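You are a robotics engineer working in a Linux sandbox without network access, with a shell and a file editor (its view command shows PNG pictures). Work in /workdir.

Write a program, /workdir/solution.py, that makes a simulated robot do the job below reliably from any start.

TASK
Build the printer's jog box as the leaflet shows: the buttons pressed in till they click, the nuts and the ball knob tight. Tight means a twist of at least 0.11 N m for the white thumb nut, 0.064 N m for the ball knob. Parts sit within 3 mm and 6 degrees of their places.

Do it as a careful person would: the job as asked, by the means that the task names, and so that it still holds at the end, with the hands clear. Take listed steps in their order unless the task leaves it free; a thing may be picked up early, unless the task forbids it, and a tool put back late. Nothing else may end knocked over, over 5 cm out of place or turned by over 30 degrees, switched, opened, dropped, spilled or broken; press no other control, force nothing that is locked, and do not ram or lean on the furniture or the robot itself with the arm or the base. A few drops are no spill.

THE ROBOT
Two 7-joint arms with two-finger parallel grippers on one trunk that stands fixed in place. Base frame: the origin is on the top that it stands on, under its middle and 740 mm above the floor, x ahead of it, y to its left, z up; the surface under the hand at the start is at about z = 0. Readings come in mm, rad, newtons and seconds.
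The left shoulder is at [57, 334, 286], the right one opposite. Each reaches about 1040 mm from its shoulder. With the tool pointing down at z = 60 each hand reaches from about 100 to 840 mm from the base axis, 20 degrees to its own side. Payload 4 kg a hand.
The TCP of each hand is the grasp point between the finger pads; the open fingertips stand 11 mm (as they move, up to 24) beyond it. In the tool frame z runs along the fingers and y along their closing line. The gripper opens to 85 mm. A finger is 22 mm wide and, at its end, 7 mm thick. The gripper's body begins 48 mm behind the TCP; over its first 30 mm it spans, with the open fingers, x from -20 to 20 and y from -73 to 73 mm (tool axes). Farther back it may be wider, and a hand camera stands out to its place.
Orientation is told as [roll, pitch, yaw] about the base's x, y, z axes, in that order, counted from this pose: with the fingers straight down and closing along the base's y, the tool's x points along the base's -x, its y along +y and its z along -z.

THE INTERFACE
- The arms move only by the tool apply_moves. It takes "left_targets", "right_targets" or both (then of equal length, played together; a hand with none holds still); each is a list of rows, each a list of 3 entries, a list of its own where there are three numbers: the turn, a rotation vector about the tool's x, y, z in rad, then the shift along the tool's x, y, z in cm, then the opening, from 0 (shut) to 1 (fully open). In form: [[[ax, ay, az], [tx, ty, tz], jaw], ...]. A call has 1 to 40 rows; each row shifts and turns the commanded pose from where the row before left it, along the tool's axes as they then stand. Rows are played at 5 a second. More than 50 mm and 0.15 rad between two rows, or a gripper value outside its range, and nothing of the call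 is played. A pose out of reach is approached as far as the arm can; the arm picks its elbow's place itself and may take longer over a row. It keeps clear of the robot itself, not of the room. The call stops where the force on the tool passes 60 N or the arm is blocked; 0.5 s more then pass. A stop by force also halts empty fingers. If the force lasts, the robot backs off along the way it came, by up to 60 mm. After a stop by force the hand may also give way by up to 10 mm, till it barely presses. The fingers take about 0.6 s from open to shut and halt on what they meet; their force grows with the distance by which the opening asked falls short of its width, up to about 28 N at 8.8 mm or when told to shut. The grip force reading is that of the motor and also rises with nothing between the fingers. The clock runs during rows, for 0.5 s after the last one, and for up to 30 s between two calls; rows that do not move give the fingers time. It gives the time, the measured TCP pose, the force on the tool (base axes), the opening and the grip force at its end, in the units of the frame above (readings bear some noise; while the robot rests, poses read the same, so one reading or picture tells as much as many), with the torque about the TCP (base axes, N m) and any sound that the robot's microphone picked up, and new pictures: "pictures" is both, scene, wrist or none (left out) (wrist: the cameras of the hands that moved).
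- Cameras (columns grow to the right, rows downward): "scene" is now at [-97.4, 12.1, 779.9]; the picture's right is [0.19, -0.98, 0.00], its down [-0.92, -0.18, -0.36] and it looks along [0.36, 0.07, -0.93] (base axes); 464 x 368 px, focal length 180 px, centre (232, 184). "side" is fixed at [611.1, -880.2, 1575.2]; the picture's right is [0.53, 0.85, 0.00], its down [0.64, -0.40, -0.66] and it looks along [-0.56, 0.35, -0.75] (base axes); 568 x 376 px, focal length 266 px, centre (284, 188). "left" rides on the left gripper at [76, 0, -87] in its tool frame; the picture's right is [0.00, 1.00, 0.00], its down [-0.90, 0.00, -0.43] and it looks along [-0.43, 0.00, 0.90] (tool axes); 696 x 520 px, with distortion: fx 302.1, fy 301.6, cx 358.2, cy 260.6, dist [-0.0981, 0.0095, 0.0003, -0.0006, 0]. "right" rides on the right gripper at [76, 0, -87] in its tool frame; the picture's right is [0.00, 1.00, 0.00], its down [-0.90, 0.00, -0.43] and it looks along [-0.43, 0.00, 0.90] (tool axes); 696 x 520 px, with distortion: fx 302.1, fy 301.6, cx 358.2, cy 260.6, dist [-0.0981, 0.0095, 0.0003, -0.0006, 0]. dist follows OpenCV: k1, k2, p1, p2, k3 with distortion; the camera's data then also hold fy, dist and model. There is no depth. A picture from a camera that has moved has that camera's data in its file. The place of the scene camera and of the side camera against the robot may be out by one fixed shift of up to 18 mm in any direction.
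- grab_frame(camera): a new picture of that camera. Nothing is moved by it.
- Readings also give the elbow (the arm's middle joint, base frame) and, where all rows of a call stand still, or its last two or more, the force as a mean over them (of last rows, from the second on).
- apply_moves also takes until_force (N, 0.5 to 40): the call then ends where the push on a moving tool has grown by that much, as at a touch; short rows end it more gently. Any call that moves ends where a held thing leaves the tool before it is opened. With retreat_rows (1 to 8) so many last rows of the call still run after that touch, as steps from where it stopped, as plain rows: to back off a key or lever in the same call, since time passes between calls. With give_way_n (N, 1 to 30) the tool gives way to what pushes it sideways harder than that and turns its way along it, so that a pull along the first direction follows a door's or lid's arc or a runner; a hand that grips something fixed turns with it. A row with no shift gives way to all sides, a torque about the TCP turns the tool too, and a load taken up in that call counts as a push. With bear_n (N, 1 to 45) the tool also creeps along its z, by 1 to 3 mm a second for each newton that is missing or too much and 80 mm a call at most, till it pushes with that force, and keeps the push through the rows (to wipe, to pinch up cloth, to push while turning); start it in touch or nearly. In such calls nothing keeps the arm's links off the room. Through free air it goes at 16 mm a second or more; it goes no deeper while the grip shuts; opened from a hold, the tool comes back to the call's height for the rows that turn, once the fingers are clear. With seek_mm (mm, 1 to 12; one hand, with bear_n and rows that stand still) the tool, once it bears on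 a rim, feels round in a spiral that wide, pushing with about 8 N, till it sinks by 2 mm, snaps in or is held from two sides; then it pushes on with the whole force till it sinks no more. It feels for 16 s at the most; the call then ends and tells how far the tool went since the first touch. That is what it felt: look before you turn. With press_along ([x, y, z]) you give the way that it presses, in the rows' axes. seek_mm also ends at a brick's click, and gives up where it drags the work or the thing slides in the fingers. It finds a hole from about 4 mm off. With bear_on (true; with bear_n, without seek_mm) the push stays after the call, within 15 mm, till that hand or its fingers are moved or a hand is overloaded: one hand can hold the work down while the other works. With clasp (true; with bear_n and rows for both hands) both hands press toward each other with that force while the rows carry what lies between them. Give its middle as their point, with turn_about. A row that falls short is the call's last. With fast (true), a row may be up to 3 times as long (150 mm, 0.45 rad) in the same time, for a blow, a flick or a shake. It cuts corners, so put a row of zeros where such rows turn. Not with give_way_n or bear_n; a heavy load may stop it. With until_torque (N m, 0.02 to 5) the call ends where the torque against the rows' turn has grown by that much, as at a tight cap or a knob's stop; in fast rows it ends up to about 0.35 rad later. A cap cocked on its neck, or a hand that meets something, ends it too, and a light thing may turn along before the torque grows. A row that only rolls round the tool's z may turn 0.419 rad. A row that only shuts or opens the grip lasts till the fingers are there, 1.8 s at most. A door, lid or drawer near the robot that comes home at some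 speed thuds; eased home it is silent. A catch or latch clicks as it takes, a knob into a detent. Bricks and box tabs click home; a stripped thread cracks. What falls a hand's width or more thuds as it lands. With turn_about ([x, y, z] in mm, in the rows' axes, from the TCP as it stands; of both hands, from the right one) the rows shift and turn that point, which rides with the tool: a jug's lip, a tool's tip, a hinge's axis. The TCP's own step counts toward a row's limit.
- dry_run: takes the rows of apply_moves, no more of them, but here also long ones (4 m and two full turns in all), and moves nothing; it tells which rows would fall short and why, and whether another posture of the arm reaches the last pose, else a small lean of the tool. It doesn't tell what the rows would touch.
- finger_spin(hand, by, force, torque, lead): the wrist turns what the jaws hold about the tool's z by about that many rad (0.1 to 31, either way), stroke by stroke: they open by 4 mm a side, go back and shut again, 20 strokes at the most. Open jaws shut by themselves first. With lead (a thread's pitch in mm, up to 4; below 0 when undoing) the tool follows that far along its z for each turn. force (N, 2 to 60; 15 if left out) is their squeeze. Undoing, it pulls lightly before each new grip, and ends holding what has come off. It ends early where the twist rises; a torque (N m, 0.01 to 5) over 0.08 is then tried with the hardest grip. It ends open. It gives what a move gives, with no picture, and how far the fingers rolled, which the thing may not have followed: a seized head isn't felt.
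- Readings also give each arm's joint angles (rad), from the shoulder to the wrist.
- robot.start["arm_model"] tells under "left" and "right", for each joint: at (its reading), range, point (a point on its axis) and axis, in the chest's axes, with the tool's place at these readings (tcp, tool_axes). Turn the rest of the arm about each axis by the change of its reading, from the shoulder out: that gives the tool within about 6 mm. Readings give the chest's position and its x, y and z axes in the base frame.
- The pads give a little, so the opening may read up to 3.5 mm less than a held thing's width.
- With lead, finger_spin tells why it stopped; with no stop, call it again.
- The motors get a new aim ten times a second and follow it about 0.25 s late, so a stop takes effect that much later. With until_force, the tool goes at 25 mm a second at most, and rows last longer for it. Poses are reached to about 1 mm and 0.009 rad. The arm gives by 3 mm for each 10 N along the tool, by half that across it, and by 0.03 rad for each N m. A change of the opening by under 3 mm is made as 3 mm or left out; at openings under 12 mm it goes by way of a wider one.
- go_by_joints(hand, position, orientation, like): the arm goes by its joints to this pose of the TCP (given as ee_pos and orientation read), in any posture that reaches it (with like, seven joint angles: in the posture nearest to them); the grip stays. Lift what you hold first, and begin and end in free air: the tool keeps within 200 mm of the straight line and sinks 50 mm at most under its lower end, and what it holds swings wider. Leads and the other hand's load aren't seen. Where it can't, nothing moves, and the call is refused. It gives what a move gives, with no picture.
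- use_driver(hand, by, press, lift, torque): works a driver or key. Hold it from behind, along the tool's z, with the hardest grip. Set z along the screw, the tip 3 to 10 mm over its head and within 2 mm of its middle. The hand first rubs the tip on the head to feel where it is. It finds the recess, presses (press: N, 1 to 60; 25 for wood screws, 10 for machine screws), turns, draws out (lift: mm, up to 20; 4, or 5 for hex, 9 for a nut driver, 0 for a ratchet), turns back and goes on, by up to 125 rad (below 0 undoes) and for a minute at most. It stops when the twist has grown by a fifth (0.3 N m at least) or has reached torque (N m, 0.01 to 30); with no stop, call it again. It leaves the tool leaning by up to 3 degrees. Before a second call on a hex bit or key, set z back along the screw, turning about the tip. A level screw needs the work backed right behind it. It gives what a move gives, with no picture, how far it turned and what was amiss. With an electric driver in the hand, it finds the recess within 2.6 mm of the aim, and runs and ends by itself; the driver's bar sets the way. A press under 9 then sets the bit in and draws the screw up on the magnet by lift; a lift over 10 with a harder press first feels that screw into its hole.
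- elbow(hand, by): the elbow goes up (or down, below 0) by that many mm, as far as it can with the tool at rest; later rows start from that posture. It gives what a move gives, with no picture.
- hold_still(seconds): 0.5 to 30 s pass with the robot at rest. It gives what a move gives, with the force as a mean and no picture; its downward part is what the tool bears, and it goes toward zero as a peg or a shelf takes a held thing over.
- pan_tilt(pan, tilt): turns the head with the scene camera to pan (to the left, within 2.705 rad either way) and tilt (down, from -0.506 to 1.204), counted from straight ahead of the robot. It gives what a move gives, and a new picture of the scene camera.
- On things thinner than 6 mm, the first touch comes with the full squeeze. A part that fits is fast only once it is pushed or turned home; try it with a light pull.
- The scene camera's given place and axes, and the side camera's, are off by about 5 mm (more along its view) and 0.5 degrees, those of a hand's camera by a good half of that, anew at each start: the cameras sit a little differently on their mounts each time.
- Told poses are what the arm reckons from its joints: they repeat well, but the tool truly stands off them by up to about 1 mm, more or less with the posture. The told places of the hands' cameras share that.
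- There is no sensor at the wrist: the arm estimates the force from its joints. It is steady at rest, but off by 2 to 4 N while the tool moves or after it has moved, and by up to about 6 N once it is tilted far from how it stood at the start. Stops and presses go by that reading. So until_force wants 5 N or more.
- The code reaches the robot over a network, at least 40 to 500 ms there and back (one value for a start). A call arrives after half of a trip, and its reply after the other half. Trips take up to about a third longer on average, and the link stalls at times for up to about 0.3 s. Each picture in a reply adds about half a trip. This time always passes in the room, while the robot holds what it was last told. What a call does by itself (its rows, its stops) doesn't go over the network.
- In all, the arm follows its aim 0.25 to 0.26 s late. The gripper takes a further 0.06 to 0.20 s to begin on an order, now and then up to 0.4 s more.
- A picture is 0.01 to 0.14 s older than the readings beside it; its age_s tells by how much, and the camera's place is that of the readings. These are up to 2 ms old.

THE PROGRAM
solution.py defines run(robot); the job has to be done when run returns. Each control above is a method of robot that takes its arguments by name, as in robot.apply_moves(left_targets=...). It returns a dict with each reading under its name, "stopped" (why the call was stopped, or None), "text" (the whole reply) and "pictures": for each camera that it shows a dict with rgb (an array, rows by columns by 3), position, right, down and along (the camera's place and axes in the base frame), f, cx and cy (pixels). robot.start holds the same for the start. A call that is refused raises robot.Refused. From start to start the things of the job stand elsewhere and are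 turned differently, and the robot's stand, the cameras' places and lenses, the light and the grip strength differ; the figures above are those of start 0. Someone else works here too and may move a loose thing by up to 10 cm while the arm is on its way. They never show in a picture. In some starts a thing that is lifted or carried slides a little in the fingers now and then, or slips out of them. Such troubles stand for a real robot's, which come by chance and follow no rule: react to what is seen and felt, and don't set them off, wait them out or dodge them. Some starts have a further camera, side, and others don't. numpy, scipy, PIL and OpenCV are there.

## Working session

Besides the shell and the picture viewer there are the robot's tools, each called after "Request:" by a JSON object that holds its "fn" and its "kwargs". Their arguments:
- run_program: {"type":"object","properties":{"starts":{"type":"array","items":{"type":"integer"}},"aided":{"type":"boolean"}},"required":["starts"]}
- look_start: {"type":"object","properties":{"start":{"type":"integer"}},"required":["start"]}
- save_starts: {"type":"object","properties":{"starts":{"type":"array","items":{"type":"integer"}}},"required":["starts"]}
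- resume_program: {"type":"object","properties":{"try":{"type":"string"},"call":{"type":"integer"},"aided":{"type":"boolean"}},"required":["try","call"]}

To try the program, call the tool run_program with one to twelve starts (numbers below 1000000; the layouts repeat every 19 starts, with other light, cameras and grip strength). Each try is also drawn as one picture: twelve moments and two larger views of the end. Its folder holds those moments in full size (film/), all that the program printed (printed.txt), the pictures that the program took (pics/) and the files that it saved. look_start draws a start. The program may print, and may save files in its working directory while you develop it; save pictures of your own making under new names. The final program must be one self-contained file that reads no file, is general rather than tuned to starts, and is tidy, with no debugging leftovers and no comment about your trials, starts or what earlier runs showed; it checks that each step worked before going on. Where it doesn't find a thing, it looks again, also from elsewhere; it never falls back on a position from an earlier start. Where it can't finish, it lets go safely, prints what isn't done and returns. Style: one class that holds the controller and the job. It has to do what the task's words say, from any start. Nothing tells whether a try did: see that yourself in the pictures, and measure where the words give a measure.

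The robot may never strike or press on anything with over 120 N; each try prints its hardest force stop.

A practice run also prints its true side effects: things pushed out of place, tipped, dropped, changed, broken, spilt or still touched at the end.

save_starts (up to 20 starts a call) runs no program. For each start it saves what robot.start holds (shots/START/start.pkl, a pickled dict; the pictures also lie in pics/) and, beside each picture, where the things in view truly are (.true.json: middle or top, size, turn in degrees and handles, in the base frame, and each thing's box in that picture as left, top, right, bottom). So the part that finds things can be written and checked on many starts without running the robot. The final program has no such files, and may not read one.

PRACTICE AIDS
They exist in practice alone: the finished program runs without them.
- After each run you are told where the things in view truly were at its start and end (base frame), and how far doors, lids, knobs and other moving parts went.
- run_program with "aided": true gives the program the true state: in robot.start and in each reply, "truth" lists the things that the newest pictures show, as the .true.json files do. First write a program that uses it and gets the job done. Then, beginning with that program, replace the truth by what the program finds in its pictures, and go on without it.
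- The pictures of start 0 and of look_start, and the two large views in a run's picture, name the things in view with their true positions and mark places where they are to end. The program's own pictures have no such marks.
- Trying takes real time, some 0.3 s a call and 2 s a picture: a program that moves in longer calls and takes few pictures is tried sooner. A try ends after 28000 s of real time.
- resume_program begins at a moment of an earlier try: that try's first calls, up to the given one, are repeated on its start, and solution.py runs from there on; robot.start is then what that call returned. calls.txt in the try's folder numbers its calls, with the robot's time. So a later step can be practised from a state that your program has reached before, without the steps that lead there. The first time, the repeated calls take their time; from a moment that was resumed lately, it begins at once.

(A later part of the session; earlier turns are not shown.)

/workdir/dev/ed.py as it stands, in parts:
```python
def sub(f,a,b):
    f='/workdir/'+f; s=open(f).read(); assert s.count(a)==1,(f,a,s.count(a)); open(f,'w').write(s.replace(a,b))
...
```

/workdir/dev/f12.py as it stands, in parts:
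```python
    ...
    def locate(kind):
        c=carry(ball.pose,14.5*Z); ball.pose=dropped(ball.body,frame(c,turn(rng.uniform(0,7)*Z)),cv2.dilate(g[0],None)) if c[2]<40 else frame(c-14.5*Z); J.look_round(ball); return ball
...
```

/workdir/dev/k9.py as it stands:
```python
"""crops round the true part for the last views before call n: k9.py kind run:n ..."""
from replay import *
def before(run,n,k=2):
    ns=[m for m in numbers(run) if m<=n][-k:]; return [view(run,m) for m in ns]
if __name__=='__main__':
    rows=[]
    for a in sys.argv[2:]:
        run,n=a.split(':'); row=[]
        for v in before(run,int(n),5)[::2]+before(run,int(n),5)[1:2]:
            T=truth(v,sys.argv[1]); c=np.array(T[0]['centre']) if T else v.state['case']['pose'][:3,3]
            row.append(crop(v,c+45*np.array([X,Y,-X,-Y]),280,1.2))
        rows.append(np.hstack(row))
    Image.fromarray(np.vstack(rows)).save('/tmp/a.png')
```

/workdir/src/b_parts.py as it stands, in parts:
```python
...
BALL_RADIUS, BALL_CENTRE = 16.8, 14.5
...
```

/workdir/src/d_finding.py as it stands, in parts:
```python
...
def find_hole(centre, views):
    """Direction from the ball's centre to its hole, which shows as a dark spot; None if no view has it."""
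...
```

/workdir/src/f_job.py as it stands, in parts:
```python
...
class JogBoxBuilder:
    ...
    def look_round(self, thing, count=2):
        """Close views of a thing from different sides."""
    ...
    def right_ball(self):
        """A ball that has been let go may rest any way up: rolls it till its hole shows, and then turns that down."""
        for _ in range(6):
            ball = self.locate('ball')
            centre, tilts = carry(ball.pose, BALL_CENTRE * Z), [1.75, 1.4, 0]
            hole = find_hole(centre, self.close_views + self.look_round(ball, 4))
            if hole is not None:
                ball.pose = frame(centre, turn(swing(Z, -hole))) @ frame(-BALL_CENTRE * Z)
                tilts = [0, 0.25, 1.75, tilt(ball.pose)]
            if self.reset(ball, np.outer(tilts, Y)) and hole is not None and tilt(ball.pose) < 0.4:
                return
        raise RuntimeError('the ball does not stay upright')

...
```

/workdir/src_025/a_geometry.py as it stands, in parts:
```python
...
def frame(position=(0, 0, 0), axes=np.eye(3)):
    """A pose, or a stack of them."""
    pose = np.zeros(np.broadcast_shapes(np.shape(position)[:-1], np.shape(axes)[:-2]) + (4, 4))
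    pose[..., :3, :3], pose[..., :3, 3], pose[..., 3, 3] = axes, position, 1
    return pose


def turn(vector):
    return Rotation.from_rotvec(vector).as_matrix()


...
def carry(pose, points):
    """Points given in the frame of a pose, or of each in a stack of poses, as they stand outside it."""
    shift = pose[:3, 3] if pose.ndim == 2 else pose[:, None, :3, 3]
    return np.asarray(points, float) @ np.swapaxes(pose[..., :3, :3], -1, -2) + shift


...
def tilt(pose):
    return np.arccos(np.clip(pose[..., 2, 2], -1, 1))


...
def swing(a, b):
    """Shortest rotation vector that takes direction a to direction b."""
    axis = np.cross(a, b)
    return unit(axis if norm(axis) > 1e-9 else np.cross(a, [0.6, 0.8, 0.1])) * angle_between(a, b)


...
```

```bash
cd /workdir; cat src/e_planning.py; cat src/d_finding.py
```

```text
# ---------------------------------------------------------------- reach and room

SIDES = {'left': 1, 'right': -1}
DOWN = np.diag([-1.0, 1.0, -1.0])
UPPER_ARM, FOREARM, WRIST = 421.0, 314.0, 310.0
CELL, MAP_CORNER, MAP_SIZE = 2.0, np.array([-300, -900]), np.array([650, 900])
USUAL_JOINTS = [0.2, 0.1, -0.1, 1.9, 0.0, 1.1, -0.2]
COLUMNS = [(60, 330, 50), (60, -330, 50), (0, 0, 42), (-50, 0, 30)]


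def shoulder(hand):
    return np.array([60.0, 330 * SIDES[hand], 286])


def downward(yaw, pitch=0.0):
    """Tool axes with the fingers down; a positive pitch raises the camera."""
    return turn(np.multiply.outer(yaw, Z)) @ turn(np.multiply.outer(pitch, Y)) @ DOWN


def open_air(hand):
    """A pose high over the table, in which an arm is free to go anywhere."""
    return frame((380, 250 * SIDES[hand], 260), downward(np.pi))


def lean(tools):
    return np.pi - tilt(tools)


def posture(hand, tools):
    """With the elbow up and a little out: the angle of the last joint, and a cost that soars near the arm's limits."""
    x, y, z = np.moveaxis(tools[..., :3, :3], -1, 0)
    span = tools[..., :3, 3] - WRIST * z - shoulder(hand)
    length, way = norm(span)[..., None], unit(span)
    along = np.minimum((length ** 2 + UPPER_ARM ** 2 - FOREARM ** 2) / (2 * length), UPPER_ARM)
    forearm = unit(span - way * along - unit(Z - way * way[..., 2:]) * np.sqrt(UPPER_ARM ** 2 - along ** 2))
    hinge, level = np.cross(forearm, z), unit(np.cross(Z, way))
    hinge = hinge * np.sign((hinge * level).sum(-1, keepdims=True)) + 0.3 * level
    roll = wrap(SIDES[hand] * np.arctan2(-(hinge * x).sum(-1), -(hinge * y).sum(-1)) - 0.4)
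    bend = np.arccos(np.clip((forearm * z).sum(-1), -1, 1))
    excess = np.array([(285 - length[..., 0]) / 15, (length[..., 0] - 650) / 25, (230 - norm(span[..., :2])) / 20,
                       -span[..., 0] / 40, (bend - 1.7) / 0.12, (abs(roll) - 2.2) / 0.35])
    strain = (np.maximum(excess, 0) ** 2).sum(0)
    return roll, np.where(strain < 6, strain, np.inf)


def cells(points):
    index = np.clip(np.round((points[..., :2] - MAP_CORNER) / CELL).astype(int), 0, MAP_SIZE - 1)
    return index[..., 0], index[..., 1]


def relief(things):
    """Map of the greatest height of the things at each place."""
    heights = np.zeros(MAP_SIZE, np.float32)
    for thing in things:
        rows, columns = (np.arange(index.min(), index.max() + 1)
                         for index in cells(carry(thing.pose, thing.body.corners)))
        grid = np.stack(np.meshgrid(rows, columns, [0], indexing='ij'), -1).reshape(-1, 3)
        starts = carry(invert(thing.pose), grid * CELL + [*MAP_CORNER, 0])
        enter, leave = ray_depths(thing.body.solids, starts, thing.pose[2:3, :3])
        np.maximum.at(heights, (grid[:, 0], grid[:, 1]), np.where(enter < leave, leave, 0).max(0))
    return heights


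def widened(heights, margin, columns=COLUMNS):
    """The map with everything grown sideways, and with the robot's own columns in it."""
    size = 2 * int(margin / CELL) + 1
    heights = cv2.dilate(heights, np.ones((size, size), np.uint8))
    for x, y, radius in columns:
        row, column = cells(np.array([x, y]))
        cv2.circle(heights, (int(column), int(row)), int((radius + margin) / CELL), 800, -1)
    return heights


def clearance(free):
    """Map of how far it is to the nearest place that is not free."""
    return CELL * cv2.distanceTransform(free.astype(np.uint8), cv2.DIST_L2, 3)


def gaps(tools, probes, *maps):
    """For each map and tool pose, how high the lowest probe stands over it."""
    found = []
    for first in range(0, len(tools), 200):
        points = carry(tools[first:first + 200], probes)
        index = cells(points)
        found.append([(points[..., 2] - heights[index]).min(1) for heights in maps])
    return np.concatenate(found, axis=1)


def crowding(tools, probes, heights):
    """A cost that grows as the hand comes near things."""
    short = gaps(tools, probes, *(widened(heights, margin) for margin in (2, 6, 14))) < 0.5
    return np.where(short[0], np.inf, 2.0 * short[1] + 0.5 * short[2])


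def drawn_out(pose):
    """The pose moved from beside the arms' feet toward the open middle of the table."""
    way = ([380, 0, 0] - pose[:3, 3]) * [1, 1, 0]
    return nudge(pose, unit(way) * np.clip(300 - pose[0, 3], 0, norm(way)))


def sweep(hand, stops, roll):
    """Poses by way of these stops that keep the wrist off the shoulder and the last joint in range."""
    start, goal = stops[:2]
    share = np.linspace(0, 1, 60)[:, None]
    leans = [swing(-Z, pose[:3, 2]) for pose in (start, goal)]
    yaws = [heading(turn(-leaning) @ -pose[:3, 0]) for leaning, pose in zip(leans, (start, goal))]
    leanings = turn(leans[0] + share * (leans[1] - leans[0]))
    places = start[:3, 3] + share * (goal - start)[:3, 3]
    out = (places + WRIST * leanings[..., 2] - shoulder(hand)) * [1, 1, 0]
    least = np.linspace(*np.minimum(norm(out[[0, -1]]), 300), len(share))
    places += unit(out) * np.maximum(least - norm(out), 0)[:, None]

    def path(laps):
        spins = yaws[0] + share[:, 0] * (wrap(yaws[1] - yaws[0]) + 2 * np.pi * laps)
        return frame(places, leanings @ downward(spins))

    def last_roll(tools):
        return np.unwrap(np.r_[roll, posture(hand, tools)[0]])[-1]

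    best = min(map(path, (0, -1, 1)), key=lambda tools: abs(last_roll(tools)))
    return np.r_[best, sweep(hand, stops[1:], last_roll(best))] if len(stops) > 2 else best


def resemblance(tools, other):
    """For each tool pose: 1 where it is the other one, falling to 0 at some distance."""
    return np.maximum(1 - norm((tools - other) * [1, 1, 1, 1 / 300]).max(1) / 0.5, 0)


def candidates(tools, costs, most, groups=0):
    """Indices of tool poses, cheapest first; those of a group that are much like an earlier one are put off."""
    groups = np.broadcast_to(groups, len(tools))
    for _ in range(most):
        if not np.isfinite(costs).any():
            return
        index = costs.argmin()
        yield index
        costs = costs + 3 * resemblance(tools, tools[index]) * (groups == groups[index])
        costs[index] = np.inf


def paced(path, stride, eased=True):
    """A pose for each row along a path, with a gentle start and end."""
    path = np.asarray(path)
    axes = Rotation.from_matrix(path[:, :3, :3])
    effort = np.maximum(norm(np.diff(path[:, :3, 3], axis=0)) / stride, (axes[1:] * axes[:-1].inv()).magnitude() / 0.14)
    clock = np.r_[0, np.cumsum(effort + 1e-6)]
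    beats = np.ones(int(np.ceil(clock[-1])))
    if eased and clock[-1] > 0.3:
        beats = np.r_[0.4, beats[1:], 0.45, 0.15]
    times = np.minimum(np.cumsum(beats) / beats.sum(), 1) * clock[-1]
    places = np.stack([np.interp(times, clock, column) for column in path[:, :3, 3].T], -1)
    return list(frame(places, Slerp(clock, axes)(times).as_matrix()))


# ---------------------------------------------------------------- holding and fitting the parts

def pinch(width, middle, patch, axes=np.eye(3), spins=(0, np.pi)):
    """Two faces of a part, width apart, that the pads can meet round this middle, and their half sizes.

    In the pinch's own frame the fingers close along y, or along y turned about z by one of the spins.
    """
    return Record(width=width, pose=frame(middle, axes), patch=np.array(patch), spins=spins)


def endwise(width, height, patch):
    return pinch(width, height * Z, patch, turn(np.pi / 2 * Z))


def flatwise(width, patch):
    return pinch(width, width / 2 * Z, patch, turn(np.pi / 2 * X))


def handling(paint, radius, width, tips, band, entry, home, top, others=(), length=0, spins=24, at=(0, 0), force=8,
             torque=None, extra=0, lying=np.pi / 2):
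    """How a kind of part is found, held and fitted.

    It shows as a patch of this paint and radius. The pads meet it, width apart, over this band of
    height and this length to either side, the fingertips standing tips over its underside; the
    other pinches only serve to move it about. In the case's frame it can catch at the height entry
    and ends at the height home; top is its own height where it is pressed with this force. A
    threaded part is screwed on up to this torque and then turned by an extra angle.
    """
    spins = np.arange(spins) * 2 * np.pi / spins + (np.pi / 2 if at[0] else 0)
    paints = [(paint, 1)] + [('black', 0.7)] * (paint == 'red')
    pinches = [pinch(width, (*at, np.mean(band)), (length, np.ptp(band) / 2), spins=spins), *others]
    return Record(**locals())


KINDS = {
    'joystick': handling('black', 24, 42, 17, (0, 28), RIB_TOP, CASE_FLOOR, 78, length=15, spins=4),
    'radio': handling('red', 16, 26, 4.5, (0, 9), RIB_TOP, CASE_FLOOR, 13,
                      [endwise(47.6, 4.5, (9, 4.5)), flatwise(13.5, (8, 6))], length=16, spins=2),
    'battery': handling('teal', 20, 34, 5.5, (5, 12), RIB_TOP, CASE_FLOOR, 17,
                        [endwise(45.8, 8.5, (10, 3.5)), flatwise(17, (14, 10))], length=14, spins=2),
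    'panel': handling('blue', 80, 14.6, 8, (5, 25), STUD_TOP, CASE_RIM, 24.6, length=20, spins=2, at=(55.6, 0)),
    'nut': handling('white', 12, 23.4, 3, (3, 13.6), STUD_TOP, PANEL_TOP, 14, [flatwise(14, (4, 4))],
                    torque=0.155, extra=0.2),
    'stop button': handling('red', 15, 30.8, 16, (29, 37.5), PANEL_TOP, 32.7, 40.5, [flatwise(40.5, (4, 4))],
                            force=30, lying=1.45),
    'collar': handling('black', 14, 32, 2, (0, 8), 76, PANEL_TOP, 12, [flatwise(12, (5, 5))]),
    'ball': handling('orange', 16, 33.6, 6, (12, 17), SHAFT_TOP, 76, 31.2, torque=0.09, extra=0.1, lying=None),
    **{paint + ' button': handling(paint, 14, 28, 11.5, (18.5, 23.3), PANEL_TOP, 32.7, 28.6, [flatwise(28.5, (4, 4))],
                                   force=30, lying=1.46) for paint in ('white', 'green', 'yellow', 'black')}}
STEPS = ([(kind, 0, y) for kind, (y, _, _) in BAYS.items()] + [('panel', 0, 0)] + [('nut', x, y) for x, y in STUDS]
         + HOLES + [(kind, 0, BAYS['joystick'][0]) for kind in ('collar', 'ball')])


def plain_grips(how):
    """Tool poses in a part's own frame, straight from above."""
    return frame((*how.at, how.tips + fingertip(how.width)), downward(how.spins))


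def squared(faces, grip):
    """The grip once the part has turned to lie flat on the pads."""
    local = invert(faces.pose) @ grip
    return faces.pose @ frame(axes=turn(swing(local[:3, 1], local[:3, 1] * [1, 1, 0]))) @ local


def leaning_grips(faces):
    """Tool poses in a part's own frame that pinch these faces, from all sides, and a cost for each.

    It is least where the pads meet the part squarely and well inside their rim.
    """
    flat = faces.patch[0] > 5
    spin, pitch, skew, aside, depth = np.array(list(itertools.product(
        faces.spins, np.radians(np.arange(-180, 180, 10)), (0, -0.25, 0.25)[:1 + 2 * flat],
        (0, -6, 6, -12, 12)[:3 + 2 * flat], np.arange(-4, 15, 2)))).T
    tip = fingertip(faces.width)
    grips = frame(axes=downward(0, pitch)) @ frame(np.c_[aside, 0 * aside, depth - tip])
    spots = np.array(list(itertools.product(np.linspace(-1, 1, 7), [0], np.linspace(-1, 1, 5))))
    x, _, z = np.moveaxis(carry(invert(grips), spots * np.insert(faces.patch, 1, 0)), -1, 0)
    hold = np.minimum(11 - abs(x), tip - z).max(1)
    grips = faces.pose @ frame(axes=turn(np.outer(spin, Z)) @ turn(np.outer(skew, X))) @ grips
    return grips[hold > 3], (0.5 * np.maximum(8 - hold, 0) + 24 * abs(skew) + 0.05 * abs(aside))[hold > 3]


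def turning_grips(faces, pose, axes):
    """Grips by which a part can be taken as it lies and set down with these axes, and a cost for each."""
    grips, costs = leaning_grips(faces)
    starts, ends = pose @ grips, frame(axes=axes) @ grips
    usable = np.all([(lean(tools) < np.where(tools[:, 2, 0] > 0, 1.1, 0.8)) & (abs(tools[:, 2, 1]) < 0.5)
                     for tools in (starts, ends)], 0)
    return grips[usable], (costs + 2 * lean(ends) ** 2 + 6 * abs(starts[:, 2, 1]))[usable]


def touches(spots):
    """Tool poses in which the lowest edge of the shut fingers rests on one of these spots."""
    leans = [(0, 0), (0.5, 0), (-0.5, 0), (1, 0), (1, np.pi / 2), (1, -np.pi / 2)]
    axes = np.concatenate([downward(YAWS, pitch) @ turn(spin * Z) for pitch, spin in leans])
    tools = frame(axes=axes) @ frame(np.sign(axes[:, 2].round(3)) * [10, 6, fingertip(0)])
    return (frame(spots[:, None]) @ tools).reshape(-1, 4, 4)


def sightings(place, distance):
    """Tool poses whose camera has a place in the part of its picture that the fingers leave free."""
    yaw, pitch, ray, scale = np.array(list(itertools.product(
        np.arange(16) * np.pi / 8, (0, -0.4, 0.4), range(5), (1, 1.35)))).T
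    rays = unit(np.array([[-0.2, 0.62, 1], [-0.2, -0.62, 1], [-0.5, 0, 1], [0.1, 0.3, 1], [0.1, -0.3, 1]]))
    offsets = EYE + rays[ray.astype(int)] * (distance * scale)[:, None]
    return frame(place, downward(yaw, pitch)) @ frame(-offsets)


# ---------------------------------------------------------------- finding shapes by their paints

def evidence(body, view):
    """For each paint of a body, how far each pixel speaks for it (1) or against it (-1).

    White may be a glint on the body, unless the case is behind it. Brass tells a nut's top from its underside.
    """
    paints, index = np.unique(body.skin.paints, return_inverse=True)
    shares = {**view.shares, 'white': view.shares['white'] * ~view.on_case, 'case': view.shares['white'] * view.on_case}
    layers = []
    for paint in paints:
        worth = {name: -0.15 for name in shares}
        worth.update({name: 0.3 for name in paints if name in worth})
        against = GROUNDS + ('white',) * (paint == 'brass')
        worth.update(dict.fromkeys(against, -0.3 if paint == 'metal' else -1))
        worth.update({name: 1 for name in LOOKS_LIKE.get(paint, [paint])})
        layers.append(sum(shares[name] * np.float32(value / 255) for name, value in worth.items()))
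    glint = shares['white'] * np.float32(('white' not in paints) / 255)
    return Record(view=view, layers=np.array(layers + [glint]) * view.clear, index=index)


def overlap(body, poses, proof):
    """For each pose: the area in pixels on which the picture agrees with the body, and the area in view."""
    skin, view = body.skin, proof.view
    axes, origins = poses[:, :3, :3], poses[:, :3, 3]
    sight = view.pose[:3, 3] - origins - axes @ body.middle
    eyes = unit(np.einsum('hji,hj->hi', axes, sight))
    area = np.maximum(eyes @ skin.normals.T, 0) * skin.shown[(eyes @ SIGHTS.T).argmax(1)]
    area *= (view.focal[0] / norm(sight))[:, None] ** 2
    pixels = project(view, skin.spots @ axes.transpose(0, 2, 1) + origins[:, None])
    columns, rows = np.moveaxis(np.clip(pixels + 0.5, 0, np.array(view.clear.shape[::-1]) - 1).astype(int), -1, 0)
    mirrors = unit(unit(sight) + Z)
    shiny = np.einsum('hji,hj->hi', axes, mirrors) @ skin.normals.T > 0.9
    agreement = proof.layers[proof.index, rows, columns] + 0.8 * shiny * proof.layers[-1, rows, columns]
    return (area * agreement).sum(1), (area * view.clear[rows, columns]).sum(1)


def climb(body, poses, views, spread, rounds, batch, grounds=None):
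    """Moves poses at random, and resting if there are grounds, toward a better overlap; gives the best."""
    proofs, chance = [evidence(body, view) for view in views], np.random.default_rng(0)
    scales = [norm(view.pose[:3, 3] - carry(poses[0], body.middle)) / view.focal[0] for view in views]

    def merit(trials):
        return sum(overlap(body, trials, proof)[0] * scale for proof, scale in zip(proofs, scales))

    poses = np.array(poses)
    merits = merit(poses)
    for number in range(rounds):
        best = np.argsort(-merits)[:max(6, batch >> (number + 1))]
        poses, merits, tries = poses[best], merits[best], batch // len(best)
        steps = chance.normal(size=(len(best) * tries, 6)) * spread * 0.72 ** number
        steps *= chance.random(steps.shape) < 0.7
        trials = nudge(np.repeat(poses, tries, axis=0), steps[:, :3], steps[:, 3:], body.middle)
        if grounds:
            trials = rested(body, trials, grounds)
        found = merit(trials).reshape(len(best), tries)
        better = found.max(1) > merits
        poses[better] = trials.reshape(len(best), tries, 4, 4)[np.arange(len(best)), found.argmax(1)][better]
        merits = np.maximum(merits, found.max(1))
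    return poses[merits.argmax()]


def likeness(body, pose, views):
    """How well both the paints and the edges in the views bear a pose out, from 0 to 1."""
    agreed, shown = sum(np.concatenate(overlap(body, pose[None], evidence(body, view))) for view in views)
    return max(agreed, 0) / (shown + 100) * edge_support(body, pose, views)


def patchiness(views, paint, radius, grid):
    """For each place of a grid, how well the views show a patch of a paint with this radius, in steps of the grid."""
    total, count = 0, 0.3
    for view in views:
        pixels = project(view, grid)
        seen = sample(view.clear, pixels)
        share = sample(view.shares[paint], pixels) * seen / 255
        inner, outer, inner_seen, outer_seen = (cv2.GaussianBlur(image, (0, 0), size * radius)
                                                for image in (share, seen) for size in (0.55, 1.7))
        weight = np.maximum(2 * inner_seen - 1, 0) * unit(view.pose[:3, 3] - grid)[..., 2] ** 2
        total = total + weight * (inner / (inner_seen + 1e-3) - 1.5 * outer / (outer_seen + 1e-3))
        count = count + weight
    return total / count


def blobs(views, body, how, grounds):
    """Places over the grounds where the views show a patch like a part, best first, and how strong each is."""
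    step, level = 3.0, min(body.middle[2] + 3, 25)
    grid = np.stack(np.meshgrid(np.arange(15, 720, step), np.arange(-660, 660, step), [0], indexing='ij'), -1)[:, :, 0]
    floor, tops = grounds[0][cells(grid)], cv2.dilate(grounds[1], np.ones((11, 11)))[cells(grid)]
    grids = [grid + (level + floor + np.clip(tops - floor, 0, 45) * share)[..., None] * Z for share in (0, 0.4, 1)]
    responses = np.array([[worth * patchiness(views, paint, how.radius / step, grid) for paint, worth in how.paints]
                          for grid in grids], np.float32).max(1)
    response, places = responses.max(0), np.choose(responses.argmax(0)[..., None], grids)
    peaks = (response >= cv2.dilate(response, np.ones((9, 9)))) & (response > 0.04)
    return places[peaks][np.argsort(-response[peaks])], -np.sort(-response[peaks])


def views_of(place, views, most=4):
    """The nearest views that show a place and what is round it."""
    ring = place + 15 * np.array([X, Y, -X, -Y])
    showing = [view for view in views if sample(view.clear, project(view, ring)).min() > 0.5]
    return sorted(showing, key=lambda view: norm(view.pose[:3, 3] - place))[:most]


def centred(body, axes, places):
    """Poses of a body, turned so, with its middle at these places."""
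    return frame(places - axes @ body.middle, axes)


def hover(body, poses, ground):
    """How far a body in these poses is clear of the ground."""
    spots = carry(poses, body.skin.spots)
    return (spots[..., 2] - ground[cells(spots)]).min(-1)


def dropped(body, poses, ground):
    return nudge(poses, -hover(body, poses, ground)[..., None] * Z)


def rested(body, poses, grounds):
    """The poses raised out of the floor, or lowered on to the highest that may bear them."""
    floor, tops = (hover(body, poses, ground) for ground in grounds)
    return nudge(poses, np.clip(0, -floor, -tops)[..., None] * Z)


def find_flat(body, views, height, xs, ys):
    """Pose of a large thing that stands level at a known height; each strip of the area is searched by itself."""
    poses = []
    for strip in np.array_split(xs, 4):
        guesses = [frame((x, y, height)) for x in strip for y in ys]
        pose = climb(body, guesses, views, [15, 15, 0, 0, 0, 0.1], rounds=8, batch=96)
        poses.append(refine(body, pose, views, [8, 8, 0, 0, 0, 0.04], (10, 6, 4, 3)))
    return max(poses, key=lambda pose: likeness(body, pose, views))


def find_fallen(body, views, xs, ys, grounds):
    """Pose of a large flat thing that may lie turned and aslant."""
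    places = np.array(list(itertools.product(xs, ys, (BOARD_TOP, 50))))
    guesses = frame(places[:, None], turn(np.outer(YAWS[:6], Z))).reshape(-1, 4, 4)
    pose = climb(body, guesses, views, [20, 20, 15, 0.15, 0.15, 0.2], rounds=10, batch=192, grounds=grounds)
    poses = [refine(body, pose @ frame(axes=turn(spin * Z)), views, [8, 8, 8, 0.1, 0.1, 0.1], (16, 12, 8, 5, 3, 2))
             for spin in (0, np.pi)]
    return max(poses, key=lambda pose: likeness(body, pose, views))


def recognise(body, place, axes, views, grounds, give):
    """Pose of a small part that rests near a place with about one of these sets of axes; its tilt may give so much."""
    low = dropped(body, centred(body, axes, place), grounds[0])
    play = -hover(body, low, grounds[1])
    guesses = np.concatenate([low] + [nudge(low, np.outer(np.minimum(play, most), Z))[play > least]
                                      for least, most in ((3, 8), (14, 50))])
    pose = climb(body, guesses, views, [5, 5, 4, give, give, 0.2], rounds=7, batch=48, grounds=grounds)
    return refine(body, pose, views, [2, 2, min(1 + play.mean() / 6, 3), give, give, 0.15], (5, 4, 3, 2, 2))


def tipped(angles, yaws=YAWS, spins=(0,)):
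    """Axes that are turned about their own z, then tipped toward each yaw."""
    return Rotation.from_euler('ZYZ', list(itertools.product(yaws, angles, spins))).as_matrix()


def study(body, how, place, grounds, views):
    """Pose and likeness of a small part in close views; it is taken for upright unless they speak against it."""
    ways = [(tipped([0]), 0, 1.15)]
    if how.lying:
        spins, sides = (YAWS, YAWS[::3]) if how.length else ((0,), (0,))
        for yaws in YAWS.reshape(6, 2):
            ways += [(tipped([0.2, 0.45, 0.75], yaws, spins), 0.12, 1), (tipped([how.lying], yaws, sides), 0.01, 1)]
            ways += [(tipped([1.2], yaws, spins), 0.12, 0.9)] * bool(how.length)
        ways += [(tipped([np.pi]), 0.1 * bool(how.length), 0.9)]
        ways += [(tipped([angle], spins=spins), 0.15, 0.9) for angle in (1.1, 1.35, 1.8, 2.2, 2.7)]

    def rated(pose, trust):
        gap = norm((rested(body, pose, grounds) - pose)[:3, 3])
        score = likeness(body, pose, views) * trust * (gap < 3.5)
        return Record(pose=pose, trust=trust, score=score, rank=score * min(1.4 - gap / 4, 1))

    found = [rated(recognise(body, place, axes, views, grounds, give), trust) for axes, give, trust in ways]
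    best = max(found, key=lambda entry: entry.rank)
    if how.length and tilt(best.pose) > 0 and 0.08 < best.score < 0.45:
        for jolt in np.random.default_rng(0).normal(size=(24, 6)) * [3, 3, 3, 0.15, 0.15, 0.15]:
            trial = nudge(best.pose, jolt[:3], jolt[3:], body.middle)
            trial = refine(body, trial, views, [4, 4, 4, 0.2, 0.2, 0.2], (12, 8, 5, 3, 2))
            best = max(best, rated(trial, best.trust), key=lambda entry: entry.rank)
    if 0 < tilt(best.pose) < 0.09 and how.lying:
        level = nudge(best.pose, spin=swing(best.pose[:3, 2], Z), pivot=body.middle)
        return refine(body, level, views, [2, 2, 1, 0, 0, 0.1]), best.score
    return best.pose, best.score


def find_hole(centre, views):
    """Direction from the ball's centre to its hole, which shows as a dark spot; None if no view has it."""
    ways, best, hole = directions(1500), 0.4, None
    near, around = ways @ ways.T > 0.992, abs(ways @ ways.T - 0.92) < 0.02
    for view in views:
        pixels = project(view, centre + BALL_CENTRE * ways)
        facing = ways @ unit(view.pose[:3, 3] - centre) * (sample(view.clear, pixels) > 0.99)
        red, shown = np.log(sample(view.rgb[..., 0], pixels) + 10.0), facing > 0.15
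        for index in np.flatnonzero(facing > 0.4):
            rim = red[around[index] & shown]
            darkness = np.percentile(rim, 15) - red[near[index]].mean() if len(rim) > 15 else 0
            if darkness > best:
                best, hole = darkness, ways[index]
    return hole
```

```bash
cd /workdir/dev; cat k5.py | head -70; cat k11.py; cat k13.py; cat f7.py
```

```text
"""offline planning of all layouts with perfect sight and a modelled dry run: k5.py seed [layouts]"""
from replay import *
from multiprocessing import Pool
def things_of(s):
    T={}
    for f in glob.glob(f'/workdir/shots/{s}/pics/*.true.json'):
        j=json.load(open(f))
        for t in (j if isinstance(j,list) else j.get('things',j)): T[t['name'],tuple(np.round(t['centre']))]=t
    return [t for t in T.values() if t['name'] in N]
FP={}
class Fake(JogBoxBuilder):
    def __init__(s,lay,rng):
        s.shapes=S; s.hand,s.held='right',None; s.opening=dict.fromkeys(SIDES,OPEN); s.loose,s.fitted,s.blanks,s.mishaps=[],[],[],[]; s.log=[]; s.refused=0
        s.readings={}; s.board=s.leaflet=s.case=None
        for s.hand in SIDES: s.play([frame((330,560*SIDES[s.hand],260),downward(np.pi))])
        T=things_of(lay); c=[t for t in T if N[t['name']]=='case'][0]['centre']
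        s.case=s.thing('case',frame((*c[:2],8))); s.board=s.thing('board',frame((*c[:2],0))); s.leaflet=s.thing('leaflet',frame((c[0]+187,c[1],0)))
        s.loose=[s.thing('panel',frame((c[0]+67,c[1]+250,20)))]; g=cv2.dilate(s.grounds()[0],None)
        for t in T:
            k=N[t['name']]
            if k in('case','board','leaflet','panel'): continue
            tl=np.radians(t.get('tilt',0) if t.get('tilt',0)>4 and k!='ball' else 0); a=turn(np.radians(t['yaw']+90)*Z); h=rng.uniform(0,7)
            if 0<tl<1: d=np.array(t['centre'][:2])-c[:2]; d=d*(abs(d)>[125,350]); h=heading(d)+np.pi/2
            a=turn(tl*np.array([np.cos(h),np.sin(h),0]))@a
            s.loose.append(s.thing(k,dropped(S[k],centred(S[k],a,np.array(t['centre'])),g)))
    def reaches(s,poses):
        w=round(s.width())
        if w not in FP: F=finger_solids(w); FP[w]=np.concatenate([scatter(F,400)[0]]+[x.corners for x in F]),hand_probes(w)[:700:3]
        T=np.array(poses); ok=True
        for pr,rb,rm in zip(FP[w],(57,36),(36,15)):
            p=carry(T,pr)
            ok&=all(norm(p[...,:2]-(60,y)).min()>rb for y in(330,-330)) and (norm(p[...,:2])>rm+17*(p[...,2]<45)).all()
        d=norm(T[:,:3,3]-WRIST*T[:,:3,2]-shoulder(s.hand)); ok&=d.min()>248 and d.max()<730
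        s.refused+=not ok
        if ok and (T[:,0,3]-WRIST*T[:,0,2]).max()>s.board.pose[0,3]+345: s.log.append('WALL%d'%((T[:,0,3]-WRIST*T[:,0,2]).max()-s.board.pose[0,3]))
        return ok
    def play(s,poses,**o):
        T=poses[-1]; s.readings=dict(s.readings); s.readings[s.hand+'_ee_pos']=T[:3,3]; s.readings[s.hand+'_orientation']=Rotation.from_matrix(T[:3,:3]@DOWN).as_euler('xyz')
        s.readings[s.hand+'_grip_width']=s.held.width if s.held else s.opening[s.hand]; s.readings[s.hand+'_joint angles']=[0]*6+[posture(s.hand,T)[0]]
    def look(s): return None
    def locate(s,kind):
        p=[p for p in s.loose if p.kind==kind][0]
        if tilt(p.pose)<0.05: p.pose=nudge(p.pose,spin=swing(p.pose[:3,2],Z))
        s.look_round(p); return p
    def grasp(s,part,faces,grip):
        T=part.pose@grip; s.held=part; part.grip=squared(faces,grip); part.width=faces.width; s.opening[s.hand]=0; s.play([nudge(T,15*Z)]); s.log.append('%s%d/w%d'%(s.hand[0],np.degrees(lean(T)),faces.width))
    def lower(s,d,*a,**k): s.play([nudge(s.tool(),-(d-4)*Z)]); s.held and s.log.append('put(%d,%d)%d'%(*s.held_pose()[:2,3],np.degrees(lean(s.tool()))))
    def sight_part(s,*a): pass
    def sight_case(s,*a): return s.case.pose
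    def sight_shaft(s,*a): return 0,60
    def enter(s,part,seat,case): s.play([case@seat@part.grip]); return True
    def fasten(s,part): s.back_off(45)
def one(a):
    seed,lay=a; J=Fake(lay,np.random.default_rng(seed*100+lay)); out=[]
    for kind,x,y in STEPS:
        P=[p for p in J.loose if p.kind==kind]
        if not P: continue
        J.log=[]; J.refused=0; at=P[0].pose[:3,3].round().astype(int); tl=np.degrees(tilt(P[0].pose)); t0=time.time()
        try: J.mount(kind,x,y)
        except RuntimeError as e:
            J.log.append('FAIL '+str(e)); J.loose=[p for p in J.loose if p is not P[0]]; J.held=None; J.opening[J.hand]=OPEN; J.play([frame((380,250*SIDES[J.hand],260),downward(np.pi))])
            if kind=='panel': break
        if len(J.log)>3 or J.refused>2 or any(l[0] in'FW' for l in J.log) or '-v' in sys.argv and len(J.log)>1: out.append('%s(%d,%d)t%d: %s r%d %.0fs'%(kind,*at[:2],tl,' '.join(J.log),J.refused,time.time()-t0))
    return '%d '%lay+'\n   '.join(out)
if __name__=='__main__':
    A=[int(a) for a in sys.argv[1:] if a!='-v']
    for r in Pool(2).imap(one,[(A[0],l) for l in A[1:] or range(19)]): print(r,flush=True)
"""offline examine() on the drop cases"""
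from k10 import *
from multiprocessing import Pool
def one(c):
    J,part,vs,t=setup(c); t0=time.time()
    if not t: return ''
    q=list(vs); used=[]
    def lr(p,count=2):
        r=q[:count] or vs[:count]; del q[:count]; used.append(len(r)); return r
    if '-v' in sys.argv:
        import vis; s0=vis.study
        def st(b,h,pl,g,v):
            r=s0(b,h,pl,g,v); print('   ',h.paint,h.width,np.round(pl),'->',(carry(r[0],box(b))-t['centre']).round(),round(np.degrees(tilt(r[0]))),round(r[1],2),'edge %.2f'%edge_support(b,r[0],v),flush=True); return r
        vis.study=st
    J.look_round=lr; part.pose=dropped(part.body,part.pose,J.grounds()[0]); e=carry(part.pose,part.body.middle); tc=np.array(t['centre'])
    ok=J.examine(part); tl=np.degrees(tilt(part.pose)); d=carry(part.pose,box(part.body))-tc
    tt=min(t['tilt'],180-t['tilt']) if c[3]=='battery' else t['tilt']; tl2=min(tl,180-tl) if c[3]=='battery' else tl
    return '%-3s %4d %-8s %s off %3.0f rel %-16s d %-14s tilt %3.0f/%3d like %.2f %s %.0fs %s'%(c[0][9:],c[2],part.kind,'T' if ok else 'F',norm((e-tc)[:2]),(tc-J.case.pose[:3,3]).round().astype(int),d.round().astype(int),tl,t['tilt'],likeness(part.body,part.pose,part.views) if ok else 0,used,time.time()-t0,'<<<' if not ok or norm(d)>4 or abs(tt-tl2)>7 else '')
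if __name__=='__main__':
    cs=[c for c in drop_cases() if c[3]!='collar' and (not sys.argv[1:] or '%s:%d'%(c[0][9:],c[2]) in sys.argv or c[3] in sys.argv)]
    for l in Pool(2).imap(one,cs): print(l,flush=True)
from k11 import *
import sys
c=(sys.argv[1],int(sys.argv[2]),int(sys.argv[3]),sys.argv[4],'')
print(one(c))
from fin import *
run='024_start107'; J=stock(run); sh={s[0]:s for s in shots(run)}
for k,x,y in STEPS[:5]:
    p=next(t for t in J.loose if t.kind==k); J.admit(p,J.seats(k,x,y)[0][0])
J.loose=[t for t in J.loose if t.kind!='nut']
b=S['nut']; g=J.grounds()
for ns,place in (((394,398),(435,-149,15)),((401,404,407),(435,-149,15)),((555,558),(448,-152,15)),((324,327),(449,-218,15)),((327,330),(449,-218,15)),((372,375),(468,-131,15))):
    if ns[0] not in sh: continue
    V=J.unblocked([fview(sh[n],85,J) for n in ns]); out=[]
    pl,st=blobs(V,b,KINDS['nut'],g); place=pl[norm(pl-place).argmin()]
    for ax in (tipped([0]),tipped([np.pi])):
        p=recognise(b,place,ax,V,g,0); ag=sum(np.concatenate(overlap(b,p[None],evidence(b,v))) for v in V)
        out.append('%s like %.3f edge %.3f paint %.3f'%(carry(p,b.middle).round(1),likeness(b,p,V),edge_support(b,p,V),ag[0]/ag[1]))
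    print(ns,*out,sep='\n  ')
```

```bash
cd /workdir/dev; grep -n "def swing" -A6 ../src/a_geometry.py; python - <<'E'
from ed import *
sub(J,"""        for _ in range(6):
            ball = self.locate('ball')
            centre, tilts = carry(ball.pose, BALL_CENTRE * Z), [1.75, 1.4, 0]
            hole = find_hole(centre, self.close_views + self.look_round(ball, 4))
            if hole is not None:
                ball.pose = frame(centre, turn(swing(Z, -hole))) @ frame(-BALL_CENTRE * Z)
                tilts = [0, 0.25, 1.75, tilt(ball.pose)]
""","""        for yaw in range(0, 12, 2):
            ball = self.locate('ball')
            centre = carry(ball.pose, BALL_CENTRE * Z)
            hole = find_hole(centre, self.close_views + self.look_round(ball, 4))
            axes = turn(yaw * Z) @ turn(0.01 * Y) if hole is None else turn(swing(Z, -hole))
            ball.pose = frame(centre, axes) @ frame(-BALL_CENTRE * Z)
            tilts = [1.75, 1.4, 0] if hole is None else [0, 0.25, 1.75, tilt(ball.pose)]
""")
E
sed -i 's/likeness(part.body,part.pose,part.views)/likeness(part.body,part.pose,J.close_views)/' k11.py; cat vis.py | head -12; time timeout 400 python f12.py
```

```text
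81:def swing(a, b):
82-    """Shortest rotation vector that takes direction a to direction b."""
83-    axis = np.cross(a, b)
84-    return unit(axis if norm(axis) > 1e-9 else np.cross(a, [0.6, 0.8, 0.1])) * angle_between(a, b)
85-
86-
87-# ---------------------------------------------------------------- shapes
import sys,pickle,os,glob,time
sys.path.insert(0,os.path.dirname(__file__))
from mont import *
for _f in sorted(glob.glob('/workdir/src/[a-f]_*.py')): exec(compile(open(_f).read(),_f,'exec'))
N={'ball knob':'ball','battery block':'battery','black push button':'black button','dust collar':'collar','green push button':'green button','jog box case':'case','joystick unit':'joystick','radio module':'radio','stop button':'stop button','white push button':'white button','white thumb nut':'nut','yellow push button':'yellow button','button panel':'panel','jog box leaflet':'leaflet','jog box parts board':'board'}
def tpose(t): return frame([*t['centre'][:2],t['foot_top_z'][0]],turn([0,0,np.radians(t['yaw']+90)]))
def raw(f):
    d=pickle.load(open(f,'rb')); v=make_view(d,d.get('hand'),frame(*d['tool']),d['width']); v.rgb=d['rgb']; v.truth=d.get('truth'); return v
def load_views(fs,mount=np.zeros(6),gains=None):
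    vs=[raw(f) for f in fs]
    if gains is None: gains=white_balance(vs)
    for v in vs: adjust(v,mount,gains); v.gains=gains
0 at [ 143. -326.] tilt 168 end 0: r38/w33 put(442,-220)29 ->105 l45/w33 put(292,-186)45 ->0
1 at [-68. 202.] tilt 0 end 0: l20/w33 put(340,341)19 ->0 l19/w33 put(340,327)60 ->75 l39/w33 put(340,327)60 ->48 r19/w33 put(332,376)60 ->105 l35/w33 put(339,367)55 ->0
2 at [ 68. -54.] tilt 168 end 0: r58/w33 put(418,-118)9 ->105 l45/w33 put(406,-192)59 ->0
3 at [ 35. 166.] tilt 138 end 0: l17/w33 put(393,234)19 ->105 l45/w33 put(405,241)60 ->0
4 at [116. 339.] tilt 138 end 0: l10/w33 put(352,271)41 ->105 r45/w33 put(340,263)59 ->0
5 at [-26. 332.] tilt 138 end 0: l27/w33 put(327,206)9 ->105 l45/w33 put(450,191)59 ->0
6 at [192. 229.] tilt 0 end 0: r39/w33 put(464,242)61 ->105 r45/w33 put(450,241)59 ->0
7 at [-22.   3.] tilt 105 end 0: l45/w33 put(378,-192)59 ->0
8 at [ -97. -221.] tilt 168 end 0: r18/w33 put(420,-276)49 ->105 r35/w33 put(426,-267)55 ->0
9 at [-174. -346.] tilt 48 end 138: r30/w33 put(318,-242)29 ->48 r39/w33 put(462,-249)60 ->75 l39/w33 put(464,-241)40 ->48 l59/w33 put(464,-241)40 ->75 r39/w33 put(462,-249)60 ->48 r39/w33 put(462,-249)40 ->138 FAIL the ball does not stay upright
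10 at [183. 228.] tilt 138 end 0: l37/w33 put(462,349)0 ->105 r45/w33 put(406,342)59 ->0
11 at [ -90. -253.] tilt 48 end 138: l39/w33 put(330,-249)61 ->138 FAIL there is no way for the arm
12 at [-97. -58.] tilt 168 end 0: r18/w33 put(442,-210)49 ->105 l45/w33 put(292,-198)45 ->0
13 at [-25. 222.] tilt 168 end 0: r18/w33 put(347,351)49 ->105 l45/w33 put(339,363)59 ->0
14 at [ 94. -71.] tilt 0 end 0: r10/w33 put(428,-76)9 ->0 r39/w33 put(462,-193)60 ->105 r45/w33 put(450,-185)60 ->0
15 at [190. 197.] tilt 0 end 0: l29/w33 put(450,327)51 ->75 r59/w33 put(352,349)40 ->168 l8/w33 put(347,354)59 ->105 r45/w33 put(336,340)45 ->0
16 at [ 121. -221.] tilt 105 end 0: r45/w33 put(400,-147)59 ->0
17 at [-194. -172.] tilt nan end 75: l19/w33 put(330,-249)60 ->75 FAIL there is no way for the arm
18 at [ 94. 285.] tilt 138 end 0: l27/w33 put(365,284)9 ->105 l45/w33 put(399,291)59 ->0
19 at [-36.  79.] tilt 138 end nan: l28/w33 put(339,356)9 ->105 r45/w33 put(336,340)45 ->0
20 at [ -79. -299.] tilt 105 end 0: r45/w33 put(340,-75)59 ->0
21 at [-116.  248.] tilt 138 end 0: l21/w33 put(332,304)24 ->105 r45/w33 put(365,-147)45 ->0
22 at [ -68. -198.] tilt 75 end 0: l39/w33 put(352,-249)60 ->138 r17/w33 put(340,-256)19 ->105 l45/w33 put(321,-240)45 ->0/workdir/dev/f12.py:13: RuntimeWarning: invalid value encountered in arccos
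  ball.pose=dropped(ball.body,frame(spot),g[1]); t0=np.degrees(np.arccos(true.z[2]))
/workdir/dev/f12.py:25: RuntimeWarning: invalid value encountered in arccos
  return '%d at %s tilt %.0f end %.0f: %s'%(seed,(spot-J.case.pose[:3,3])[:2].round(),t0,np.degrees(np.arccos(true.z[2])),' '.join(J.log))

real	6m40.014s
user	0m2.491s
sys	0m0.467s
```

```bash
cd /workdir/dev; cat g8.py; echo ----; cat g4.py; echo ----; cat replay.py; cat k10.py
```

```text
"""offline take_stock on recorded views"""
from replay import *
def stock(run):
    ns=numbers(run)[:16]
    class Fake(JogBoxBuilder):
        def travel(s,goal,beyond=()): return True
        def park(s): pass
        def look(s):
            n=ns.pop(0); v=view(run,n,s.mounts[s.hand]); assert v.hand==s.hand; s.T+=v.truth; return v
    R=Record(start=rec(run,ns[0])['state']['readings']); J=Fake(R); J.T=[]; t0=time.time(); J.take_stock()
    out=[f'{run} {time.time()-t0:.0f}s {len(J.loose)} loose']
    for t in [t for t in J.things() if t.kind!='clutter']:
        c=carry(t.pose,t.body.middle); T=[x for x in J.T if N.get(x['name'])==t.kind]
        x=min(T,key=lambda x:norm(c[:2]-x['centre'][:2])); d=c-x['centre']
        if norm(d[:2])>4: out.append(f"   {t.kind} {np.round(d,1)} tilt {np.degrees(tilt(t.pose)):.0f}/{x['tilt']}")
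    return '\n'.join(out)
from multiprocessing import Pool
for o in Pool(2).map(stock,sys.argv[1:]): print(o)
----
"""regression of study() on the examine views of run 008"""
from replay import *
import re
from multiprocessing import Pool
M=pickle.load(open('/tmp/mounts.pkl','rb'))
def cases():
    out=[]
    for s in (3,6,7,12):
        run=f'008_start{s}'; ns=numbers(run)
        for l in open(f'/workdir/runs/{run}/log.txt'):
            m=re.match(r'\s*(\d+) .* examined (\w+) ([a-z ]+) \[([^\]]*)\]',l)
            if m and m[3]!='panel':
                n=int(m[1]); i=ns.index(n); out.append((run,tuple(ns[i-1:i+1]),m[3],np.array(eval(m[4]))))
    return out
def load(c):
    run,ns,kind,at=c
    vs=[view(run,n,M[run,rec(run,n)['hand']]) for n in ns]
    J=job(vs[-1].state); T=truth(vs[-1],kind)
    if not T: return None
    t=min(T,key=lambda t:norm(at[:2]-t['centre'][:2]))
    part=min(J.loose,key=lambda p:norm(carry(p.pose,p.body.middle)[:2]-at[:2]))
    return J,part,t,J.unblocked(vs,but=part)
def one(c):
    r=load(c)
    if not r: return f'{c[:3]} no truth'
    J,part,t,vs=r; kind=c[2]; b=S[kind]; g=J.grounds(); pl=np.array(t['centre'])+[2,-2,0]; t0=time.time()
    pose,sc=study(b,KINDS[c[2]],[*pl[:2],g[0][cells(pl)]],g,vs)
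    d=carry(pose,box(b))-t['centre']; tl=np.degrees(tilt(pose))
    bad=abs(tl-t['tilt'])>6 or (t["tilt"]<3)!=(tl<0.1) or norm(d[:2])>2.5
    return '%-12s %3d %-13s d%-18s tilt %3.0f/%3d yaw %5.1f like %.2f %s %s'%(c[0],c[1][-1],kind,np.round(d,1).tolist(),tl,t['tilt'],np.degrees(wrap(heading(pose[:3,0])-np.radians(t['yaw']+90),np.pi/2)) if KINDS[kind].length else 0,sc,getattr(study,'info',''),'<<<' if bad else '')
if __name__=='__main__':
    cs=[c for c in cases() if not sys.argv[1:] or any(a in c[2] for a in sys.argv[1:])]
    for l in Pool(2).map(one,sorted(cs,key=lambda c:c[2])): print(l)
----
from vis import *
import json
from PIL import Image
S=kit_shapes()
def rec(run,n): return pickle.load(open(f'/workdir/runs/{run}/v{n:04d}.pkl','rb'))
def numbers(run): return [int(f[-8:-4]) for f in sorted(glob.glob(f'/workdir/runs/{run}/v*.pkl'))]
def final(run): return rec(run,numbers(run)[-1])['state']
def view(run,n,mount=None):
    d=rec(run,n); base=sorted([f[:-5] for f in glob.glob(f'/workdir/runs/{run}/pics/*.json') if '/000_' not in f and '.true' not in f],key=lambda f:int(os.path.basename(f).split('_')[0]))[numbers(run).index(n)-len(numbers(run))]
    p=json.load(open(base+'.json')); p['rgb']=np.array(Image.open(base+'.png').convert('RGB'))
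    v=make_view(p,d['hand'],d['tool'],d['width']); st=final(run)
    adjust(v,st['mounts'][v.hand] if mount is None else mount,st['gains'][v.hand]); v.truth=d['truth']; v.state=d['state']; v.n=n
    return v
def job(state):
    J=JogBoxBuilder.__new__(JogBoxBuilder); J.shapes=S; J.mishaps=[]
    mk=lambda t:t and Record(body=S[t['kind']],**t)
    for k in('hand','opening','mounts','gains','blanks','readings'): setattr(J,k,state[k])
    for k in('board','leaflet','case'): setattr(J,k,mk(state[k]))
    J.loose=[mk(t) for t in state['loose']]; J.fitted=[mk(t) for t in state['fitted']]; J.held=None if state['held'] is None else J.loose[state['held']]
    return J
def truth(v,kind): return [t for t in v.truth if N.get(t['name'])==kind]
def crop(v,P,size=300,pad=1.4):
    P=project(v,P); c=(P.min(0)+P.max(0))/2; k=size/((P.max(0)-P.min(0)).max()*pad)
    return cv2.warpAffine(v.rgb,np.array([[-k,0,size/2+k*c[0]],[0,-k,size/2+k*c[1]]]),(size,size),flags=cv2.INTER_CUBIC)
def pair(body,pose,v,size=300): return [crop(v,carry(pose,body.corners),size),draw([(body,pose,v)],size,1.4)]
"""dropped-part cases: list of (run, n, kind) from the examine after each drop or slip"""
from k9 import *
import re
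def drop_cases():
    out=[]
    for run in sorted(os.path.basename(p) for p in glob.glob('/workdir/runs/01[3789]_*')+glob.glob('/workdir/runs/02*')):
        kind=None
        for l in open(f'/workdir/runs/{run}/log.txt'):
            m=re.match(r'\s*(\d+) .*(DROPPED|SETBACK.*slipped)',l)
            if m: n0=int(m[1]); kind=1
            m=re.match(r'\s*(\d+) .* examined (\w+) ([a-z ]+) \[',l)
            if m and kind: out.append((run,n0,int(m[1]),m[3],m[2])); kind=None
    return out
def setup(c):
    run,n0,n1,kind,_=c; vs=[view(run,m) for m in numbers(run) if n0<m<=n1]; J=job(vs[0].state)
    part=[p for p in J.loose if p.kind==kind][0]; T=[t for v in vs for t in truth(v,kind)]
    return J,part,vs,T[0] if T else None
if __name__=='__main__':
  for c in drop_cases():
    J,part,vs,t=setup(c)
    if not t: print(c,'no truth'); continue
    G=J.grounds(); V=J.unblocked(vs[:2],but=part); how=KINDS[part.kind]; tc=np.array(t['centre'])
    pose,sc=study(part.body,how,tc+[2,-2,0],G,V)
    pl,st=blobs(V,how.paint,how.radius,G[0]+min(part.body.middle[2]+3,25)); d=norm((pl-tc)[:,:2]); i=d.argmin() if len(d) else None
    print(c[0][4:],c[2],c[3],c[4],'rel',(tc-J.case.pose[:3,3]).round(),'tilt',t['tilt'],'| study d',(carry(pose,part.body.middle)-tc).round(),'tilt %.0f sc %.2f'%(np.degrees(tilt(pose)),sc),'| blob',i,i is not None and (d[i].round(),st[i].round(2)),flush=True)
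```

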